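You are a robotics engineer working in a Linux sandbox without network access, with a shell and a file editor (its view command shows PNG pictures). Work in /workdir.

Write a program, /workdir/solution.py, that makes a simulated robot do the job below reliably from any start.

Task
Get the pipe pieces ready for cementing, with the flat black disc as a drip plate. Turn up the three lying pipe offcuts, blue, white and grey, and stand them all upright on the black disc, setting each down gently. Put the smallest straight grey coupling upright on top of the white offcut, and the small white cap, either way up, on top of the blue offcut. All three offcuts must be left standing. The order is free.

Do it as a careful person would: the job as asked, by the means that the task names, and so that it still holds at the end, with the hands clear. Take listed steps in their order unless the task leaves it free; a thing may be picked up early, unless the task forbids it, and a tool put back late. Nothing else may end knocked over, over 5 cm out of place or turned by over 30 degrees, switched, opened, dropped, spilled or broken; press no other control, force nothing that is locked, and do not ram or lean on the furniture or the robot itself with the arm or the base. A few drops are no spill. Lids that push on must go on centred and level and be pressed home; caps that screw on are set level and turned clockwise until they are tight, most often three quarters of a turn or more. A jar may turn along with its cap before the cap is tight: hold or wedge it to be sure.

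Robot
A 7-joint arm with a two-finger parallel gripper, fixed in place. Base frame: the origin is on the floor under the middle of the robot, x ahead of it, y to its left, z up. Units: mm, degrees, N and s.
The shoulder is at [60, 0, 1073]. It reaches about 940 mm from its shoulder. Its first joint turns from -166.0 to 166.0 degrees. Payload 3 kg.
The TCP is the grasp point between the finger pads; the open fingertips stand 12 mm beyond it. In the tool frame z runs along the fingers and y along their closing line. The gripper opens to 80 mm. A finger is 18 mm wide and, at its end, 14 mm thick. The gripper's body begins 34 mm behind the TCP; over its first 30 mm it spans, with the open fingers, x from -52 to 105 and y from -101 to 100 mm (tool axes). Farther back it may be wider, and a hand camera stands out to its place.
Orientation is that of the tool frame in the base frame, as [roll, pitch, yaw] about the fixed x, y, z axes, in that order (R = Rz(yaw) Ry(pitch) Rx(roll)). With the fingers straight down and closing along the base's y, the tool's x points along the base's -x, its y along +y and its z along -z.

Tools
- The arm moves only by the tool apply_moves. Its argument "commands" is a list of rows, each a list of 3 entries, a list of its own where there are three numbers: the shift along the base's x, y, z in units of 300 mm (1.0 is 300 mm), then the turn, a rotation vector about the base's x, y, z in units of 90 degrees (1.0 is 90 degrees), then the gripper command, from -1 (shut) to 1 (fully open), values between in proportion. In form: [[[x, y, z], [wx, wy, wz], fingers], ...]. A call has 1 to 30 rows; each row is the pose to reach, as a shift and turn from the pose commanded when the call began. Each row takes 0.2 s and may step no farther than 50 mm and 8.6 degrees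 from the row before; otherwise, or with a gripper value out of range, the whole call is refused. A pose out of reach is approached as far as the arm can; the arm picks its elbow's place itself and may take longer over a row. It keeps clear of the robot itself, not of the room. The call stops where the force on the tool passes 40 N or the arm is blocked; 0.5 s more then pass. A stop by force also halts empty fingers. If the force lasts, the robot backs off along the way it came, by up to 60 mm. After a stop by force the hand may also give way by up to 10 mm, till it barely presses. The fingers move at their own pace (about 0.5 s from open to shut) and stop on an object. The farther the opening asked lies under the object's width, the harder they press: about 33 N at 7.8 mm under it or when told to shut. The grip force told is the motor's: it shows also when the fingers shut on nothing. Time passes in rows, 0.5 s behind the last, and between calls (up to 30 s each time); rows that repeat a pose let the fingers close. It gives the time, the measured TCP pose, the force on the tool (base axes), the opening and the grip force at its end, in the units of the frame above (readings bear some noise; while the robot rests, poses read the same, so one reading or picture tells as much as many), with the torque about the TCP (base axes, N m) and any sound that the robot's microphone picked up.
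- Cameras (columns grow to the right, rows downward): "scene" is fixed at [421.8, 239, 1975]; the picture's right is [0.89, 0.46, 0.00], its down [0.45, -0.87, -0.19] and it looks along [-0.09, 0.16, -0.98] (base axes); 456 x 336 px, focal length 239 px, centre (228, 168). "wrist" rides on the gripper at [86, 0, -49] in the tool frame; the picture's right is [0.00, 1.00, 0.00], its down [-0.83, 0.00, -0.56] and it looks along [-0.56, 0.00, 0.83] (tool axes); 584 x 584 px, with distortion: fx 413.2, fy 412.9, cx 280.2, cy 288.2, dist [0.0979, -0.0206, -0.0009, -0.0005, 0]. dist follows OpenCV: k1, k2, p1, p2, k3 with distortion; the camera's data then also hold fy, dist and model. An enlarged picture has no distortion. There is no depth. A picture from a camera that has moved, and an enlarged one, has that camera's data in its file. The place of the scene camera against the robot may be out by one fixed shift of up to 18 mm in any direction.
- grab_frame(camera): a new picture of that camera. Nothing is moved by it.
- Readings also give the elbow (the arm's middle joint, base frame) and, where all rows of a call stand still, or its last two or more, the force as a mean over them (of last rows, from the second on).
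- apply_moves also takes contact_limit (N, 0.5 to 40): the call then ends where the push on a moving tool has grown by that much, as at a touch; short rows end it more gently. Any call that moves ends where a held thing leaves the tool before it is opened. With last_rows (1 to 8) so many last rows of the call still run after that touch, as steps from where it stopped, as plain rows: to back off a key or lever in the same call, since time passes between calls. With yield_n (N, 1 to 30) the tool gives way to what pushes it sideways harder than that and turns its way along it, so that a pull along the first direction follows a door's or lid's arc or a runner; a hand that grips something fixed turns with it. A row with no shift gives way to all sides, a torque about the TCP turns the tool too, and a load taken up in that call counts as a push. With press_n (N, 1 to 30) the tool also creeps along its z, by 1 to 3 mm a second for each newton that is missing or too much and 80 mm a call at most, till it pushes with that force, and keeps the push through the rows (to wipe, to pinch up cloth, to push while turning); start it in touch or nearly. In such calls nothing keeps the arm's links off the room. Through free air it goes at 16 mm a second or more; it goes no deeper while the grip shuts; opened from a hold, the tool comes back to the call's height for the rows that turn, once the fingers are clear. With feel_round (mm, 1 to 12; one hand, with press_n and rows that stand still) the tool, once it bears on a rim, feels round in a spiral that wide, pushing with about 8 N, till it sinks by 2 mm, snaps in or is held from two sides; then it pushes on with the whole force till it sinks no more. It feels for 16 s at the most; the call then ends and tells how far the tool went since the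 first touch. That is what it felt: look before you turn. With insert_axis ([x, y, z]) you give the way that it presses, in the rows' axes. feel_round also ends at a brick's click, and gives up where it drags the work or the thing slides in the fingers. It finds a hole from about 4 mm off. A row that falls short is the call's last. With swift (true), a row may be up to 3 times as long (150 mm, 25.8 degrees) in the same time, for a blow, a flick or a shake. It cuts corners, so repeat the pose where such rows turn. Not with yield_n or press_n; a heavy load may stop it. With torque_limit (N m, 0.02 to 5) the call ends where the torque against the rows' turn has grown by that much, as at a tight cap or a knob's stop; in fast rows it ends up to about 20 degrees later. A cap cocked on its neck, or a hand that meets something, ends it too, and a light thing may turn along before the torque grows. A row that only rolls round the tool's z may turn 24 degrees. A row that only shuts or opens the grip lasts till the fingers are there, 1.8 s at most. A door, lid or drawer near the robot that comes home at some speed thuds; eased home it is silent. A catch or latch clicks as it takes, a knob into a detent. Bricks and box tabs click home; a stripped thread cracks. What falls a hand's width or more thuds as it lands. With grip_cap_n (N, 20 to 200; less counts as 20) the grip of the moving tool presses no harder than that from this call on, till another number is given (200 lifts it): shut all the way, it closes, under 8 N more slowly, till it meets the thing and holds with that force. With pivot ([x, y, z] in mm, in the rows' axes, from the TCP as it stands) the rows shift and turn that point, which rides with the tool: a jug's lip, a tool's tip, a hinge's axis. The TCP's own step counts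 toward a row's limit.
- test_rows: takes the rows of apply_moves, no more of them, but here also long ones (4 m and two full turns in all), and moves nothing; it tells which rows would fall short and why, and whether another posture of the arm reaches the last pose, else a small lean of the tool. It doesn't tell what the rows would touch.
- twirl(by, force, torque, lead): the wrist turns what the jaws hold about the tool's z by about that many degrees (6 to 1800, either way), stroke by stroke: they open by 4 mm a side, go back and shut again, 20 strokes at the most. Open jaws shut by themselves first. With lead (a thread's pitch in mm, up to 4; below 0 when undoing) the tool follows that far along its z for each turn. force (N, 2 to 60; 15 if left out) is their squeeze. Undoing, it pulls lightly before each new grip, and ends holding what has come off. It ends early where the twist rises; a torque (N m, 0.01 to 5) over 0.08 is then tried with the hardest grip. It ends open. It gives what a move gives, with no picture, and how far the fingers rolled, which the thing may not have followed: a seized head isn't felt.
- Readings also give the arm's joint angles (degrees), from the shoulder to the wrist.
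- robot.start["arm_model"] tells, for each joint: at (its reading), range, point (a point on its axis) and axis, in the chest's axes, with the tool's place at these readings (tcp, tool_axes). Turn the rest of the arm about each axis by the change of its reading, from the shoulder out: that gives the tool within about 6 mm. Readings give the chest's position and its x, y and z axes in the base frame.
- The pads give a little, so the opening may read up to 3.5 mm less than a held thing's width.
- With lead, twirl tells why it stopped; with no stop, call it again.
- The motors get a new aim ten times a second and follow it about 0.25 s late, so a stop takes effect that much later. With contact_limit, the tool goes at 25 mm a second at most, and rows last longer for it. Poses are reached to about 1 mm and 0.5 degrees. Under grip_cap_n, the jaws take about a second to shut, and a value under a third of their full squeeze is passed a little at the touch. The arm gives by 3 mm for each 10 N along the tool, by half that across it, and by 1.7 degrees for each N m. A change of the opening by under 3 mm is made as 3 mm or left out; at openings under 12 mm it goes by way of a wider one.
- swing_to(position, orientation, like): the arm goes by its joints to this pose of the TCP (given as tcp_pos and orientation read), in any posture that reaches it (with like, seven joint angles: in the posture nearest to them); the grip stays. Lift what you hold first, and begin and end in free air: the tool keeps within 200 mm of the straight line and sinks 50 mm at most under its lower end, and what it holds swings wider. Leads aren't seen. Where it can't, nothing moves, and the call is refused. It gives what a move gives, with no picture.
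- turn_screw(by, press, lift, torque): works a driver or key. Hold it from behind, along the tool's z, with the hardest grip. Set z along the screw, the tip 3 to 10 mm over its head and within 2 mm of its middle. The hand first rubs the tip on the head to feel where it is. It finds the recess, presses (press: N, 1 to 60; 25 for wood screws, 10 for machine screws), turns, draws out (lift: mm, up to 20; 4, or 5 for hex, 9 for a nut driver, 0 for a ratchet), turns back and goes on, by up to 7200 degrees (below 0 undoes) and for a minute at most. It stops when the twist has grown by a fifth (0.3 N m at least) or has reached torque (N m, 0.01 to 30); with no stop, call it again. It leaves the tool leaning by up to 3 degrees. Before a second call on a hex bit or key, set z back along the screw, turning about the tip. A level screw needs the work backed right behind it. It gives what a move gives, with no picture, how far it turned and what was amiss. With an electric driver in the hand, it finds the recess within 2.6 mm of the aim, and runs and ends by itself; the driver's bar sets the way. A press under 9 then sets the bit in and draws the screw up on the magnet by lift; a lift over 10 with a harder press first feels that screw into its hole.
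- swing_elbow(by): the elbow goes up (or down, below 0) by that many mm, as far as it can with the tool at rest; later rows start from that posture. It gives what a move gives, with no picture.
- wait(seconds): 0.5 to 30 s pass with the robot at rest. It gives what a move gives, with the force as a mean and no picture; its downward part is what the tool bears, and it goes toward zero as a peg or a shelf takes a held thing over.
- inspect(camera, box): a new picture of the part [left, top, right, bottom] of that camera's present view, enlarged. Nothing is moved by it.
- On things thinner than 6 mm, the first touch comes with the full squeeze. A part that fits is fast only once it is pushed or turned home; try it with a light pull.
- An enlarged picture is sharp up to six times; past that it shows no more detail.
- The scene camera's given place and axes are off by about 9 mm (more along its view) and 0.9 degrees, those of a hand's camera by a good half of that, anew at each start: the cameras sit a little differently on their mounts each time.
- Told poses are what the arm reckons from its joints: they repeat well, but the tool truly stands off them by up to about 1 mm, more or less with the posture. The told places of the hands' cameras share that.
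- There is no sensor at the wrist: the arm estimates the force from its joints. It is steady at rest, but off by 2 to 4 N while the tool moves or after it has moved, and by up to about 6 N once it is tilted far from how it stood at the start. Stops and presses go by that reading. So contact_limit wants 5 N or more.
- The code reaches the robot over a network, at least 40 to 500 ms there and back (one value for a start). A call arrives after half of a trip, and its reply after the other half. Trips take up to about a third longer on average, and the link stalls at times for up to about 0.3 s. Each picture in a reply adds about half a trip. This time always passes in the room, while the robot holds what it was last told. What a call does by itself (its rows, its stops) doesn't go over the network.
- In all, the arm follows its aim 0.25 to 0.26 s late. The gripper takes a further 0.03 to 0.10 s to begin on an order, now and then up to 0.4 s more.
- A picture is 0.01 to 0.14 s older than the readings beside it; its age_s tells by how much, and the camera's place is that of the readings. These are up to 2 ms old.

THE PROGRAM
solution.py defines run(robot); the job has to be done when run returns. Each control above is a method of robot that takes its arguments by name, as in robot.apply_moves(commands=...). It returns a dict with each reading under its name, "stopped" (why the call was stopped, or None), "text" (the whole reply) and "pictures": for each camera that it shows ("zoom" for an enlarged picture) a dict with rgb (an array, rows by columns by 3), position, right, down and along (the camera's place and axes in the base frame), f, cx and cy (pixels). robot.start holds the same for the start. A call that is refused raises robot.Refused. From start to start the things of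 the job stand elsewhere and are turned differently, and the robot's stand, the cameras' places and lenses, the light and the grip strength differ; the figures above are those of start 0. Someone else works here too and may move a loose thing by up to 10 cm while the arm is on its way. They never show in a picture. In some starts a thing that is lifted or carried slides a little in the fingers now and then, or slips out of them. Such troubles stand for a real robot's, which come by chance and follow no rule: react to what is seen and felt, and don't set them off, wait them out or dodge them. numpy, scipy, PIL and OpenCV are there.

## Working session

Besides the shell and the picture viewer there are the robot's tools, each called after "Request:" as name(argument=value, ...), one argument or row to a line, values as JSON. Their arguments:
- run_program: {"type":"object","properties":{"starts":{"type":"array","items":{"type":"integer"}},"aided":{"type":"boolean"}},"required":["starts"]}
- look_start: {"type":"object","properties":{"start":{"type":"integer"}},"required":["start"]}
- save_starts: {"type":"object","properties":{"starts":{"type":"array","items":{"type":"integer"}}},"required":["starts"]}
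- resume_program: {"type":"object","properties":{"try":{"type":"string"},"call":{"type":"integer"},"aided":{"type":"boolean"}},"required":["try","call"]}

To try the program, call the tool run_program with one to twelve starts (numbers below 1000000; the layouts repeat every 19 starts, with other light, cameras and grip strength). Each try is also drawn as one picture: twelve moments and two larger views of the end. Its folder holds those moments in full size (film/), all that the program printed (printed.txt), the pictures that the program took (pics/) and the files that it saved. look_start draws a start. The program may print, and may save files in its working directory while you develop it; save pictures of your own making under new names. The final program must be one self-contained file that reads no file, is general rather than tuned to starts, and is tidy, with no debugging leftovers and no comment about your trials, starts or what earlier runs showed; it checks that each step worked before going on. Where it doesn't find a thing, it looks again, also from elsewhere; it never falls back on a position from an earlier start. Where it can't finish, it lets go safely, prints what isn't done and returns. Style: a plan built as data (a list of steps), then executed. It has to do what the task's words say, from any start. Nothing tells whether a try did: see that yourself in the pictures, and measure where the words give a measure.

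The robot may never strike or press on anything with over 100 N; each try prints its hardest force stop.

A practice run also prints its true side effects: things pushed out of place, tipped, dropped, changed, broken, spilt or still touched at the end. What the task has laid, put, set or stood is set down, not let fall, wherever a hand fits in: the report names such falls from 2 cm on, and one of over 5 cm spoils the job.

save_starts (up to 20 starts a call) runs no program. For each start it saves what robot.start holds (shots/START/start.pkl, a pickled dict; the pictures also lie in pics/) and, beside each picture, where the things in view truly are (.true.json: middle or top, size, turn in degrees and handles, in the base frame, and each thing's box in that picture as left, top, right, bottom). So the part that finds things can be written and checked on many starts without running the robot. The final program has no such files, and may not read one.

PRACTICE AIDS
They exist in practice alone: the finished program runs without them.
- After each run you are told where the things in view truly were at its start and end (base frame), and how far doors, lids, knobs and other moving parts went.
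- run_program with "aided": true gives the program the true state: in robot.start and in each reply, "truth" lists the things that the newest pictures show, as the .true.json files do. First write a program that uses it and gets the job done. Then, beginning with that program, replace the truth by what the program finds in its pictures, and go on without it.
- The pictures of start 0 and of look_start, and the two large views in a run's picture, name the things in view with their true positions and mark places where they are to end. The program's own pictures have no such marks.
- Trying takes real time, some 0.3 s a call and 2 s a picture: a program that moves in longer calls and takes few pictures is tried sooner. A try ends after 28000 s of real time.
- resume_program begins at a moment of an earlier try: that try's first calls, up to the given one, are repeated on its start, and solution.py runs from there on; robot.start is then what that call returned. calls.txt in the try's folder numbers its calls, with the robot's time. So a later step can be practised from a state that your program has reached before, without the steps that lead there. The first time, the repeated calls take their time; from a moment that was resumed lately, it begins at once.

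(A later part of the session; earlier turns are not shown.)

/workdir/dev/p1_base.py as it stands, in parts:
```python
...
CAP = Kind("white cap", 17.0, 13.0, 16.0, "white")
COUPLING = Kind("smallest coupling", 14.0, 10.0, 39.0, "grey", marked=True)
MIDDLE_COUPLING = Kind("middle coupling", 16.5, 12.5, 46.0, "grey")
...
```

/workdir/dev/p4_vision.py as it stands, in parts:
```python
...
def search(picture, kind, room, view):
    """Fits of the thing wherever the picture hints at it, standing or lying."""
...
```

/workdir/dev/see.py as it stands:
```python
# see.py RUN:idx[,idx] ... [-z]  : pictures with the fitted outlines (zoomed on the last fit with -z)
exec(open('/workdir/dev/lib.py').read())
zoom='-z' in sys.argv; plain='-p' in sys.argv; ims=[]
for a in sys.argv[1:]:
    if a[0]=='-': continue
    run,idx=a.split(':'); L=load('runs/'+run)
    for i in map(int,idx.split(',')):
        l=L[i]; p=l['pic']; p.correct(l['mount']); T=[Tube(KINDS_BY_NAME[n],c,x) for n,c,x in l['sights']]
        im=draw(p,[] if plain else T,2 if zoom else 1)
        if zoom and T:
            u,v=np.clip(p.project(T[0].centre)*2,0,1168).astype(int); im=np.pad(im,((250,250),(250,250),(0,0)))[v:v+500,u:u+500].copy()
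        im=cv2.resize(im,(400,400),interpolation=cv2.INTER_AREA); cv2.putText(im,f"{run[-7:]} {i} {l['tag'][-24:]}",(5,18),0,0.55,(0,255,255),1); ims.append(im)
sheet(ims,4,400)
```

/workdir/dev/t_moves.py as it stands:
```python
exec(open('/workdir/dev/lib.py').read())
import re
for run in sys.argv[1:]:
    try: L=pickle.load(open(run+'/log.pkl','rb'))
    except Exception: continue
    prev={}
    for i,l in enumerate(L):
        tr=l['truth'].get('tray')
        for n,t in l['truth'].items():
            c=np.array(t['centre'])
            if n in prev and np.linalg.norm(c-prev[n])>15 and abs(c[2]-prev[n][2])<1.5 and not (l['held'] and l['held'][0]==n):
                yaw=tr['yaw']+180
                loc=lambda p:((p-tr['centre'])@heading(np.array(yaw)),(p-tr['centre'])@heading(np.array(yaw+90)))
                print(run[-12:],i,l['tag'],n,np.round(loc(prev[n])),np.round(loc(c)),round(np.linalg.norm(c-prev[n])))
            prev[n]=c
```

```bash
cd /workdir; cat > dev/rep.py <<'EOF'
# rep.py RUNS.. : weak spots in the logs
import sys,re,numpy as np
for run in sys.argv[1:]:
    tag='';pic='';out=[];t0=0;slow=[]
    for l in open(run+'/moves.txt'):
        w=l.split()
        if not w: continue
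        if w[0]=='PIC': pic=w[1]; tag=' '.join(w[2:]).replace(' offcut','').replace('smallest ','')
        elif w[0] in('SIGHT','LOAD'):
            s=float(re.search(r's=([\d.]+)',l)[1]); e=re.search(r'err \[(.*?)\]',l); e=np.array(e[1].split(),float) if e else np.zeros(3)
            name=' '.join(w[1:3]).replace(' offcut','').replace('smallest ','')
            if w[0]=='LOAD':
                if s<0.47 or np.linalg.norm(e[:2])>3: out.append(f'{pic} [{tag}] LOAD {name} s={s} err={e}')
            elif w[4]=='no' and name.split()[-1] in tag or w[4]=='YES' and (np.linalg.norm(e[:2])>3 and 'disc' not in name or s<(0.46 if w[3]=='loose' else 0.54)):
                out.append(f'{pic} [{tag}] {name} '+' '.join(w[3:9])+f' err={e}')
        elif w[0] in('TROUBLE','TEST','RAKE'): out.append(l.strip()[:120])
        elif w[0]=='SOLVE' and float(w[-1])>2.6: out.append(l.strip())
    print('==',run); [print('  ',o) for o,p in zip(out,['']+out) if o!=p]
EOF
python dev/rep.py runs/019_*; python dev/t_moves.py runs/019_*
```

```text
== runs/019_start10
   4 [survey/find white cap] white cap strict YES s=0.67 e=0.65 sh=1.00 col=True err=[3.7 3.2 0. ]
   21 [find white] white strict no s=0.52 e=0.47 sh=1.00 col=None err=[ 1.3 -0.3  0. ]
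   TROUBLE found no place for the smallest coupling
== runs/019_start11
   4 [survey/find white cap] white cap strict YES s=0.69 e=0.68 sh=1.00 col=True err=[6.  2.5 0. ]
   TROUBLE the grey offcut is no longer in the fingers
   13 [find grey] grey strict no s=0.48 e=0.07 sh=1.00 col=None err=[-28.4 -15.7   0.2]
   TROUBLE the grey offcut is no longer in the fingers
   TROUBLE the white offcut is no longer in the fingers
   40 [pick coupling] coupling loose no s=0.17 e=0.09 sh=1.00 col=None err=[ -9.  -47.1  -0.5]
   41 [pick coupling/find coupling] coupling strict no s=0.19 e=0.15 sh=1.00 col=None err=[-20.9 -71.7  -0.5]
   TROUBLE the smallest coupling has moved
   45 [set_down white] LOAD coupling s=0.15 err=[ 1.5 -2.4 19.2]
== runs/019_start2
   4 [survey/find white cap] white cap strict YES s=0.66 e=0.64 sh=1.00 col=True err=[4.1 6.  0. ]
   16 [find white] white strict no s=0.32 e=0.16 sh=1.00 col=None err=[-27.3  32.4   0.2]
   33 [set_down white] white loose YES s=0.45 e=0.42 sh=1.00 col=True err=[0.5 0.7 0. ]
== runs/019_start5
   4 [survey/find white cap] white cap strict YES s=0.67 e=0.66 sh=1.00 col=True err=[-0.1  7.   0. ]
   41 [find white cap] coupling strict YES s=0.53 e=0.55 sh=1.00 col=True err=[ 0.7 -1.7 -0.5]
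== runs/019_start8
   4 [survey/find white cap] white cap strict YES s=0.70 e=0.69 sh=1.00 col=True err=[4.1 9.7 0. ]
== runs/019_start9
   4 [survey/find white cap] white cap strict YES s=0.76 e=0.75 sh=1.00 col=True err=[-5.  -4.7  0. ]
   10 [pick grey] grey loose no s=0.12 e=0.10 sh=1.00 col=None err=[ 11.3 -62.2   0.2]
   11 [pick grey/find grey] grey strict no s=0.20 e=0.14 sh=1.00 col=None err=[ -0.7 -50.2   0.2]
   TROUBLE the grey offcut has moved
   18 [set_down black disc] grey strict YES s=0.56 e=0.16 sh=1.00 col=True err=[ 5.  -0.1  0. ]
/019_start11 40 pick smallest coupling smallest coupling [-32. 133.] [  7. 165.] 51
s/019_start2 7 survey/calibrate white offcut [-127. -324.] [ -93. -371.] 58
s/019_start9 10 pick grey offcut grey offcut [-126. -494.] [ -88. -433.] 72
```

```bash
cd /workdir; grep -v '^     ' runs/019_start11/moves.txt | sed -n '/PIC 43/,/PIC 50/p' | cut -c1-170; python dev/see.py 019_start11:44,45,46,47 019_start2:33 019_start10:21 019_start5:41 019_start9:18
```

```text
  PIC 43 find smallest coupling
  SIGHT smallest coupling strict YES s=0.65 e=0.59 sh=1.00 col=True shift=[ 0.2 -0.2  0. ] err [ 0.7 -0.7 -0.5] tilt 0/0
  WAY 1 [0. 0. 1.] {'tilt': 0, 'yaw': -138.0}
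> 399.9 choose_grip smallest coupling smallest coupling
  GRIP (Grip(lean=-15, depth=11.142857142857142, opening=42.0), array([ 95., 709., 892., -33., -15.,   0.]))
> 399.9 pick smallest coupling
  PIC 44 pick smallest coupling
  SIGHT smallest coupling loose unseen s=0.00 e=0.00 sh=0.00 col=None shift=[ 0.5 -0.9  0. ] err [ 1.2 -1.7 -0.5] tilt 0/0
> 424.9 set_down white offcut
  PIC 45 set_down white offcut
  LOAD smallest coupling s=0.15 change=[  3.8  -0.5 -19.2] 0.1 err [ 1.5 -2.4 19.2] tilt 0/0
  PIC 46 set_down white offcut
  SIGHT white offcut loose YES s=0.60 e=0.44 sh=1.00 col=True shift=[ 0. -0.  0.] err [ 1.3 -0.6  0. ] tilt 0/178
  LOAD smallest coupling s=0.58 change=[0.1 0.3 1.5] 0.0 err [-1.3 -0.8 -1.6] tilt 0/0
  PIC 47 set_down white offcut
  LOAD smallest coupling s=0.56 change=[ 0.2  0.1 -0.1] 0.0 err [-0.3 -0.5 -1.6] tilt 0/0
  PIC 48 set_down white offcut
  SIGHT smallest coupling strict YES s=0.60 e=0.55 sh=1.00 col=True shift=[ 1.6 -0.4  0. ] err [ 0.9 -1.1 -0.5] tilt 0/2
> 458.4 find white cap
  PIC 49 find white cap
  SIGHT white cap strict YES s=0.73 e=0.66 sh=1.00 col=True shift=[0.4 0.2 0. ] err [0.  0.4 0. ] tilt 0/0
> 464.6 choose_grip white cap white cap
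  GRIP (Grip(lean=-38, depth=np.float64(-1.497082321211586), opening=48.0), array([544.,  98., 877.,  26., -38.,   0.]))
> 464.6 pick white cap
  PIC 50 pick white cap
```

View /workdir/pics/sheet.png

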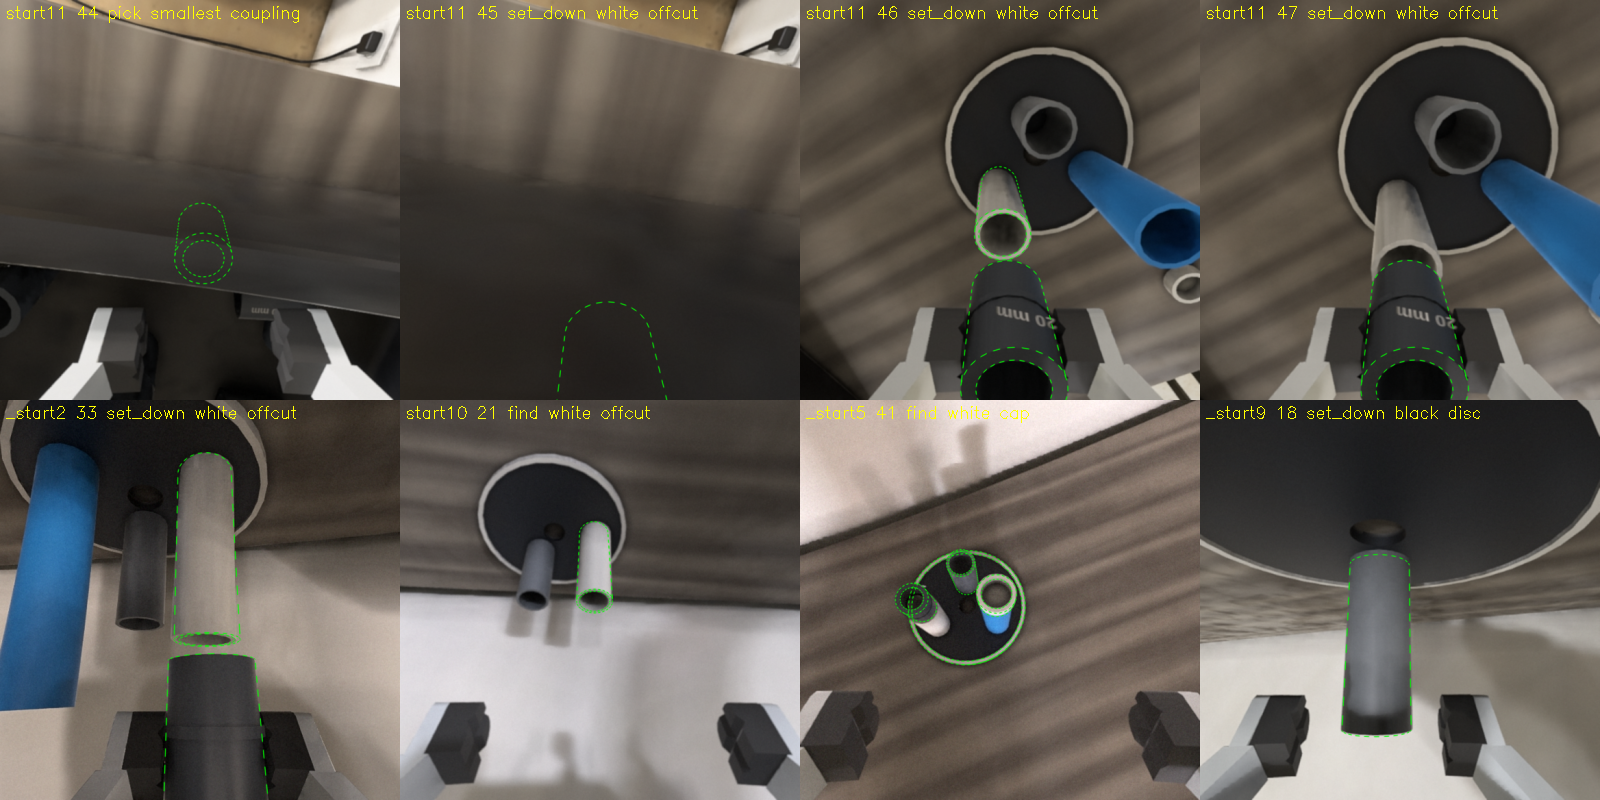

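Request:
run_program(
  starts=[13,14,15,16,17,18,202,207,209,212],
  aided=true,
)

```text
start 13: the program ran to its end; ended at 438 s after 281 calls; force stops 0; side effects: none; picture: runs/020_start13/film.png
truly, at the start (base frame, mm): pipe offcut middle [474.0, 247.0, 875.0], turned -45.0 degrees; reactor disc middle [795.0, 259.0, 863.0], turned -105.0 degrees; pipe coupling middle [198.0, 623.0, 884.0], turned -136.0 degrees; pipe offcut middle [601.0, 134.0, 875.0], turned -45.0 degrees; pipe offcut middle [704.0, -4.0, 875.0], turned -45.0 degrees; end cap middle [639.0, 217.0, 868.0], turned -42.0 degrees; cable gland middle [725.0, 513.0, 1219.0], turned 168.0 degrees; small parts bin middle [725.0, 513.0, 1230.0], turned -135.0 degrees; pipe elbow middle [418.0, 553.0, 883.0], turned -122.0 degrees
truly, at the end (base frame, mm): pipe offcut middle [761.0, 286.0, 917.0], turned -131.0 degrees; reactor disc middle [795.0, 259.0, 863.0], turned -105.0 degrees; pipe coupling middle [763.0, 285.0, 987.0], turned 116.0 degrees; pipe offcut middle [822.0, 270.0, 907.0], turned 5.0 degrees; pipe offcut middle [786.0, 215.0, 932.0], turned 16.0 degrees; end cap middle [786.0, 217.0, 1005.0], turned 44.0 degrees; small parts bin middle [880.0, 357.0, 1230.0], turned -135.0 degrees; flare nut middle [803.0, 435.0, 1214.0], turned 101.0 degrees; small parts bin middle [803.0, 435.0, 1230.0], turned -135.0 degrees; cable gland middle [725.0, 513.0, 1219.0], turned 168.0 degrees; small parts bin middle [725.0, 513.0, 1230.0], turned -135.0 degrees
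Trying again: the white offcut is no longer in the fingers.
Trying again: the blue offcut is no longer in the fingers.
robot time 437.5 pictures 50

start 14: the program ran to its end; ended at 356 s after 226 calls; force stops 0; side effects: none; picture: runs/020_start14/film.png
truly, at the start (base frame, mm): pipe offcut middle [297.0, 354.0, 875.0], turned -45.0 degrees; reactor disc middle [757.0, 322.0, 863.0], turned -133.0 degrees; pipe coupling middle [21.0, 729.0, 884.0], turned -136.0 degrees; pipe offcut middle [424.0, 240.0, 875.0], turned -45.0 degrees; pipe offcut middle [527.0, 103.0, 875.0], turned -45.0 degrees; end cap middle [488.0, 325.0, 868.0], turned -153.0 degrees; pipe elbow middle [241.0, 659.0, 883.0], turned -122.0 degrees; thread tape middle [392.0, 774.0, 1182.0], turned 169.0 degrees; small parts bin middle [392.0, 774.0, 1200.0], turned -135.0 degrees; parts tray middle [141.0, 665.0, 915.0], turned -132.0 degrees; cable gland middle [548.0, 619.0, 1219.0], turned 168.0 degrees; small parts bin middle [548.0, 619.0, 1230.0], turned -135.0 degrees; pipe coupling middle [79.0, 686.0, 892.0], turned -131.0 degrees; pipe elbow middle [177.0, 726.0, 880.0], turned -138.0 degrees; flare nut middle [315.0, 852.0, 1184.0], turned -155.0 degrees; small parts bin middle [315.0, 852.0, 1200.0], turned -135.0 degrees
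truly, at the end (base frame, mm): pipe offcut middle [719.0, 348.0, 917.0], turned -61.0 degrees; reactor disc middle [757.0, 322.0, 863.0], turned -133.0 degrees; pipe coupling middle [720.0, 346.0, 987.0], turned 77.0 degrees; pipe offcut middle [783.0, 334.0, 907.0], turned 10.0 degrees; pipe offcut middle [751.0, 276.0, 932.0], turned -68.0 degrees; end cap middle [751.0, 278.0, 1005.0], turned -49.0 degrees; thread tape middle [704.0, 463.0, 1212.0], turned -19.0 degrees; small parts bin middle [704.0, 463.0, 1230.0], turned -135.0 degrees; flare nut middle [626.0, 541.0, 1214.0], turned 101.0 degrees; small parts bin middle [626.0, 541.0, 1230.0], turned -135.0 degrees; cable gland middle [548.0, 619.0, 1219.0], turned 168.0 degrees; small parts bin middle [548.0, 619.0, 1230.0], turned -135.0 degrees
robot time 355.5 pictures 43

start 15: the program ran to its end; ended at 383 s after 237 calls; force stops 0; side effects: none; picture: runs/020_start15/film.png
truly, at the start (base frame, mm): pipe offcut middle [560.0, -160.0, 875.0], turned -90.0 degrees; reactor disc middle [818.0, -453.0, 863.0], turned 117.0 degrees; pipe coupling middle [631.0, 300.0, 884.0], turned 178.0 degrees; pipe offcut middle [570.0, -330.0, 875.0], turned -90.0 degrees; pipe offcut middle [545.0, -500.0, 875.0], turned -90.0 degrees; end cap middle [650.0, -327.0, 868.0], turned -34.0 degrees
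truly, at the end (base frame, mm): pipe offcut middle [818.0, -409.0, 917.0], turned -118.0 degrees; reactor disc middle [818.0, -453.0, 863.0], turned 117.0 degrees; pipe coupling middle [817.0, -411.0, 987.0], turned 18.0 degrees; pipe offcut middle [841.0, -469.0, 907.0], turned -121.0 degrees; pipe offcut middle [779.0, -474.0, 932.0], turned 57.0 degrees; end cap middle [781.0, -473.0, 1005.0], turned -34.0 degrees
Trying again: the views for the camera's calibration disagree.
robot time 382.7 pictures 48

start 16: the program ran to its end; ended at 319 s after 206 calls; force stops 0; side effects: none; picture: runs/020_start16/film.png
truly, at the start (base frame, mm): pipe offcut middle [438.0, 212.0, 875.0], turned -45.0 degrees; reactor disc middle [719.0, 296.0, 863.0], turned -94.0 degrees; pipe coupling middle [163.0, 588.0, 884.0], turned -136.0 degrees; pipe offcut middle [566.0, 99.0, 875.0], turned -45.0 degrees; pipe offcut middle [668.0, -39.0, 875.0], turned -45.0 degrees; end cap middle [544.0, -30.0, 868.0], turned 58.0 degrees
truly, at the end (base frame, mm): pipe offcut middle [682.0, 322.0, 917.0], turned -62.0 degrees; reactor disc middle [719.0, 296.0, 863.0], turned -94.0 degrees; pipe coupling middle [684.0, 321.0, 987.0], turned 118.0 degrees; pipe offcut middle [743.0, 308.0, 907.0], turned -65.0 degrees; pipe offcut middle [714.0, 252.0, 932.0], turned -69.0 degrees; end cap middle [713.0, 254.0, 1005.0], turned -112.0 degrees; small parts bin middle [767.0, 400.0, 1230.0], turned -135.0 degrees; cable gland middle [689.0, 477.0, 1219.0], turned 168.0 degrees; small parts bin middle [689.0, 477.0, 1230.0], turned -135.0 degrees; thread tape middle [534.0, 633.0, 1182.0], turned 169.0 degrees; small parts bin middle [534.0, 633.0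, 1200.0], turned -135.0 degrees
robot time 318.7 pictures 41

start 17: the program ran to its end; ended at 366 s after 228 calls; force stops 0; side effects: none; picture: runs/020_start17/film.png
truly, at the start (base frame, mm): pipe offcut middle [509.0, 283.0, 875.0], turned -45.0 degrees; reactor disc middle [768.0, 301.0, 863.0], turned -22.0 degrees; pipe coupling middle [233.0, 659.0, 884.0], turned -136.0 degrees; pipe offcut middle [636.0, 170.0, 875.0], turned -45.0 degrees; pipe offcut middle [739.0, 32.0, 875.0], turned -45.0 degrees; end cap middle [589.0, 374.0, 868.0], turned -50.0 degrees; parts tray middle [354.0, 594.0, 915.0], turned -132.0 degrees
truly, at the end (base frame, mm): pipe offcut middle [732.0, 327.0, 917.0], turned -64.0 degrees; reactor disc middle [768.0, 301.0, 863.0], turned -22.0 degrees; pipe coupling middle [732.0, 325.0, 987.0], turned 137.0 degrees; pipe offcut middle [793.0, 312.0, 907.0], turned -67.0 degrees; pipe offcut middle [762.0, 254.0, 932.0], turned -160.0 degrees; end cap middle [762.0, 256.0, 1005.0], turned -124.0 degrees; thread tape middle [916.0, 392.0, 1212.0], turned -19.0 degrees; small parts bin middle [916.0, 392.0, 1230.0], turned -135.0 degrees; flare nut middle [838.0, 470.0, 1214.0], turned 101.0 degrees; small parts bin middle [838.0, 470.0, 1230.0], turned -135.0 degrees; cable gland middle [760.0, 548.0, 1219.0], turned 168.0 degrees; small parts bin middle [760.0, 548.0, 1230.0], turned -135.0 degrees
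robot time 365.2 pictures 43

start 18: the program ran to its end; ended at 385 s after 213 calls; force stops 0; side effects: none; picture: runs/020_start18/film.png
truly, at the start (base frame, mm): pipe offcut middle [403.0, 247.0, 875.0], turned -45.0 degrees; reactor disc middle [675.0, 359.0, 863.0], turned 12.0 degrees; pipe coupling middle [127.0, 623.0, 884.0], turned -136.0 degrees; pipe offcut middle [530.0, 134.0, 875.0], turned -45.0 degrees; pipe offcut middle [633.0, -4.0, 875.0], turned -45.0 degrees; end cap middle [626.0, 109.0, 868.0], turned 128.0 degrees; small parts bin middle [654.0, 513.0, 1230.0], turned -135.0 degrees; flare nut middle [732.0, 435.0, 1214.0], turned 101.0 degrees; small parts bin middle [732.0, 435.0, 1230.0], turned -135.0 degrees; pipe elbow middle [347.0, 553.0, 883.0], turned -122.0 degrees; parts tray middle [247.0, 559.0, 915.0], turned -132.0 degrees; thread tape middle [810.0, 357.0, 1212.0], turned -19.0 degrees; small parts bin middle [810.0, 357.0, 1230.0], turned -135.0 degrees; pipe elbow middle [283.0, 619.0, 880.0], turned -138.0 degrees
truly, at the end (base frame, mm): pipe offcut middle [636.0, 381.0, 917.0], turned -56.0 degrees; reactor disc middle [675.0, 359.0, 863.0], turned 12.0 degrees; pipe coupling middle [636.0, 379.0, 987.0], turned 107.0 degrees; pipe offcut middle [704.0, 377.0, 907.0], turned -60.0 degrees; pipe offcut middle [674.0, 314.0, 932.0], turned -63.0 degrees; end cap middle [674.0, 316.0, 1005.0], turned -51.0 degrees; flare nut middle [732.0, 435.0, 1214.0], turned 101.0 degrees; small parts bin middle [732.0, 435.0, 1230.0], turned -135.0 degrees; thread tape middle [810.0, 357.0, 1212.0], turned -19.0 degrees; small parts bin middle [810.0, 357.0, 1230.0], turned -135.0 degrees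; small parts bin middle [654.0, 513.0, 1230.0], turned -135.0 degrees
robot time 384.1 pictures 41

start 202: the program ran to its end; ended at 312 s after 217 calls; force stops 0; side effects: none; picture: runs/020_start202/film.png
truly, at the start (base frame, mm): pipe offcut middle [510.0, -110.0, 875.0], turned -90.0 degrees; reactor disc middle [684.0, -300.0, 863.0], turned 41.0 degrees; pipe coupling middle [581.0, 351.0, 884.0], turned 179.0 degrees; pipe offcut middle [520.0, -280.0, 875.0], turned -90.0 degrees; pipe offcut middle [495.0, -450.0, 875.0], turned -90.0 degrees; end cap middle [425.0, 19.0, 868.0], turned 79.0 degrees; parts tray middle [620.0, 220.0, 915.0], turned -177.0 degrees; pipe coupling middle [591.0, 279.0, 892.0], turned -176.0 degrees; pipe elbow middle [686.0, 145.0, 883.0], turned -167.0 degrees; pipe coupling middle [523.0, 340.0, 887.0], turned -166.0 degrees
truly, at the end (base frame, mm): pipe offcut middle [680.0, -257.0, 917.0], turned -112.0 degrees; reactor disc middle [684.0, -300.0, 863.0], turned 41.0 degrees; pipe coupling middle [680.0, -259.0, 987.0], turned 47.0 degrees; pipe offcut middle [710.0, -313.0, 907.0], turned -11.0 degrees; pipe offcut middle [645.0, -322.0, 932.0], turned -117.0 degrees; end cap middle [646.0, -321.0, 1005.0], turned -28.0 degrees; thread tape middle [875.0, -320.0, 1212.0], turned -64.0 degrees; small parts bin middle [875.0, -320.0, 1230.0], turned -180.0 degrees; flare nut middle [875.0, -210.0, 1214.0], turned 56.0 degrees; small parts bin middle [875.0, -210.0, 1230.0], turned -180.0 degrees; cable gland middle [875.0, -100.0, 1219.0], turned 123.0 degrees; small parts bin middle [875.0, -100.0, 1230.0], turned -180.0 degrees
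robot time 312.1 pictures 42

start 207: the program ran to its end; ended at 346 s after 243 calls; force stops 0; side effects: none; picture: runs/020_start207/film.png
truly, at the start (base frame, mm): pipe offcut middle [509.0, 283.0, 875.0], turned -45.0 degrees; reactor disc middle [768.0, 301.0, 863.0], turned -22.0 degrees; pipe coupling middle [233.0, 659.0, 884.0], turned -136.0 degrees; pipe offcut middle [636.0, 170.0, 875.0], turned -45.0 degrees; pipe offcut middle [739.0, 32.0, 875.0], turned -45.0 degrees; end cap middle [589.0, 374.0, 868.0], turned -50.0 degrees
truly, at the end (base frame, mm): pipe offcut middle [732.0, 329.0, 917.0], turned -64.0 degrees; reactor disc middle [768.0, 301.0, 863.0], turned -21.0 degrees; pipe coupling middle [733.0, 328.0, 987.0], turned 137.0 degrees; pipe offcut middle [797.0, 312.0, 907.0], turned -67.0 degrees; pipe offcut middle [762.0, 257.0, 932.0], turned -160.0 degrees; end cap middle [763.0, 259.0, 1005.0], turned 52.0 degrees; small parts bin middle [838.0, 470.0, 1230.0], turned -135.0 degrees; cable gland middle [760.0, 548.0, 1219.0], turned 168.0 degrees; small parts bin middle [760.0, 548.0, 1230.0], turned -135.0 degrees
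Trying again: the views for the camera's calibration disagree.
robot time 346.2 pictures 48

start 209: the program ran to its end; ended at 373 s after 232 calls; force stops 0; side effects: none; picture: runs/020_start209/film.png
truly, at the start (base frame, mm): pipe offcut middle [474.0, 318.0, 875.0], turned -45.0 degrees; reactor disc middle [699.0, 397.0, 863.0], turned 31.0 degrees; pipe coupling middle [198.0, 694.0, 884.0], turned -136.0 degrees; pipe offcut middle [601.0, 205.0, 875.0], turned -45.0 degrees; pipe offcut middle [704.0, 67.0, 875.0], turned -45.0 degrees; end cap middle [650.0, 91.0, 868.0], turned 6.0 degrees
truly, at the end (base frame, mm): pipe offcut middle [660.0, 418.0, 917.0], turned -55.0 degrees; reactor disc middle [699.0, 397.0, 863.0], turned 31.0 degrees; pipe coupling middle [660.0, 417.0, 987.0], turned 150.0 degrees; pipe offcut middle [725.0, 413.0, 907.0], turned -58.0 degrees; pipe offcut middle [700.0, 351.0, 932.0], turned 29.0 degrees; end cap middle [699.0, 354.0, 1005.0], turned -169.0 degrees; flare nut middle [803.0, 506.0, 1214.0], turned 101.0 degrees; small parts bin middle [803.0, 506.0, 1230.0], turned -135.0 degrees; thread tape middle [880.0, 428.0, 1212.0], turned -19.0 degrees; small parts bin middle [880.0, 428.0, 1230.0], turned -135.0 degrees; cable gland middle [725.0, 583.0, 1219.0], turned 168.0 degrees; small parts bin middle [725.0, 583.0, 1230.0], turned -135.0 degrees; thread tape middle [569.0, 739.0, 1182.0], turned 169.0 degrees; small parts bin middle [569.0, 739.0, 1200.0], turned -135.0 degrees
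Trying again: the smallest coupling has moved.
robot time 372.8 pictures 45

start 212: the program ran to its end; ended at 357 s after 218 calls; force stops 0; side effects: none; picture: runs/020_start212/film.png
truly, at the start (base frame, mm): pipe offcut middle [438.0, 283.0, 875.0], turned -45.0 degrees; reactor disc middle [893.0, 219.0, 863.0], turned -66.0 degrees; pipe coupling middle [163.0, 659.0, 884.0], turned -136.0 degrees; pipe offcut middle [566.0, 170.0, 875.0], turned -45.0 degrees; pipe offcut middle [668.0, 32.0, 875.0], turned -45.0 degrees; end cap middle [480.0, 207.0, 868.0], turned -140.0 degrees
truly, at the end (base frame, mm): pipe offcut middle [864.0, 251.0, 917.0], turned -73.0 degrees; reactor disc middle [893.0, 219.0, 863.0], turned -66.0 degrees; pipe coupling middle [864.0, 250.0, 987.0], turned 62.0 degrees; pipe offcut middle [916.0, 224.0, 907.0], turned -75.0 degrees; pipe offcut middle [879.0, 175.0, 932.0], turned -77.0 degrees; end cap middle [879.0, 177.0, 1005.0], turned 10.0 degrees; thread tape middle [845.0, 393.0, 1212.0], turned -19.0 degrees; small parts bin middle [845.0, 393.0, 1230.0], turned -135.0 degrees; flare nut middle [767.0, 470.0, 1214.0], turned 101.0 degrees; small parts bin middle [767.0, 470.0, 1230.0], turned -135.0 degrees; cable gland middle [689.0, 548.0, 1219.0], turned 168.0 degrees; small parts bin middle [689.0, 548.0, 1230.0], turned -135.0 degrees
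robot time 356.3 pictures 41
```

```bash
cd /workdir; python dev/rep.py runs/020_* | grep -v 'survey/find white cap] white cap strict YES'; python dev/t_moves.py runs/020_*
```

```text
== runs/020_start13
   TROUBLE the white offcut is no longer in the fingers
   18 [find white cap] white strict no s=0.23 e=0.18 sh=1.00 col=None err=[ 36.7   1.  -27.8]
   20 [find white] white strict no s=0.27 e=0.21 sh=1.00 col=None err=[ 52.6 -13.4 -27.8]
   TROUBLE the blue offcut is no longer in the fingers
   46 [set_down blue] LOAD white cap s=0.46 err=[0.5 0.3 0.5]
== runs/020_start14
   26 [set_down black disc] LOAD blue s=0.81 err=[ 2.9  1.5 -2.2]
   27 [set_down black disc] LOAD blue s=0.81 err=[ 3.2  0.9 -2.8]
   42 [find white cap] grey strict YES s=0.65 e=0.51 sh=0.97 col=True err=[-2.2 -2.4  0. ]
== runs/020_start15
   SOLVE [  1.71 -43.18 -24.36  -3.45   2.19   0.38] [ 661.3 -298.1  885.5] 3.0
   TROUBLE the views for the camera's calibration disagree
   44 [set_down blue] LOAD white cap s=0.46 err=[ 0.4 -0.  -0.2]
== runs/020_start16
   13 [set_down black disc] LOAD grey s=0.49 err=[ 3.   1.3 -1. ]
   14 [set_down black disc] grey strict YES s=0.57 e=0.14 sh=1.00 col=True err=[3.1 2.1 0. ]
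== runs/020_start17
   17 [pick white] white loose no s=0.68 e=0.21 sh=1.00 col=None err=[-1.  -0.6  0.2]
   28 [set_down black disc] LOAD blue s=0.72 err=[-1.3  3.4 -1.7]
   38 [set_down blue] LOAD white cap s=0.46 err=[-0.1  0.8 -0.7]
== runs/020_start18
== runs/020_start202
   28 [set_down black disc] blue strict YES s=0.59 e=0.25 sh=1.00 col=True err=[ 3.3 -2.   0. ]
== runs/020_start207
   SOLVE [ 0.57 -8.72  4.27 -1.04 -6.86 -0.04] [570.8 347.  872. ] 4.25
   TROUBLE the views for the camera's calibration disagree
   43 [set_down blue] LOAD white cap s=0.45 err=[ 0.2 -0.9  0.2]
== runs/020_start209
   14 [set_down black disc] grey strict YES s=0.59 e=0.16 sh=1.00 col=True err=[3.9 3.  0. ]
   29 [pick coupling] coupling loose no s=0.19 e=0.16 sh=1.00 col=None err=[-28.7 -10.3  -0.5]
   30 [pick coupling/find coupling] coupling strict no s=0.20 e=0.13 sh=1.00 col=None err=[-51.3 -37.8  -0.5]
   TROUBLE the smallest coupling has moved
== runs/020_start212
   19 [set_down black disc] LOAD white s=0.65 err=[-3.4 -1.6  1.5]
/020_start15 6 survey/calibrate white cap [ -46. -495.] [ -41. -549.] 54
020_start207 6 survey/calibrate white cap [  -6. -322.] [ -33. -370.] 55
020_start209 29 pick smallest coupling smallest coupling [-32. 133.] [  3. 121.] 37
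```

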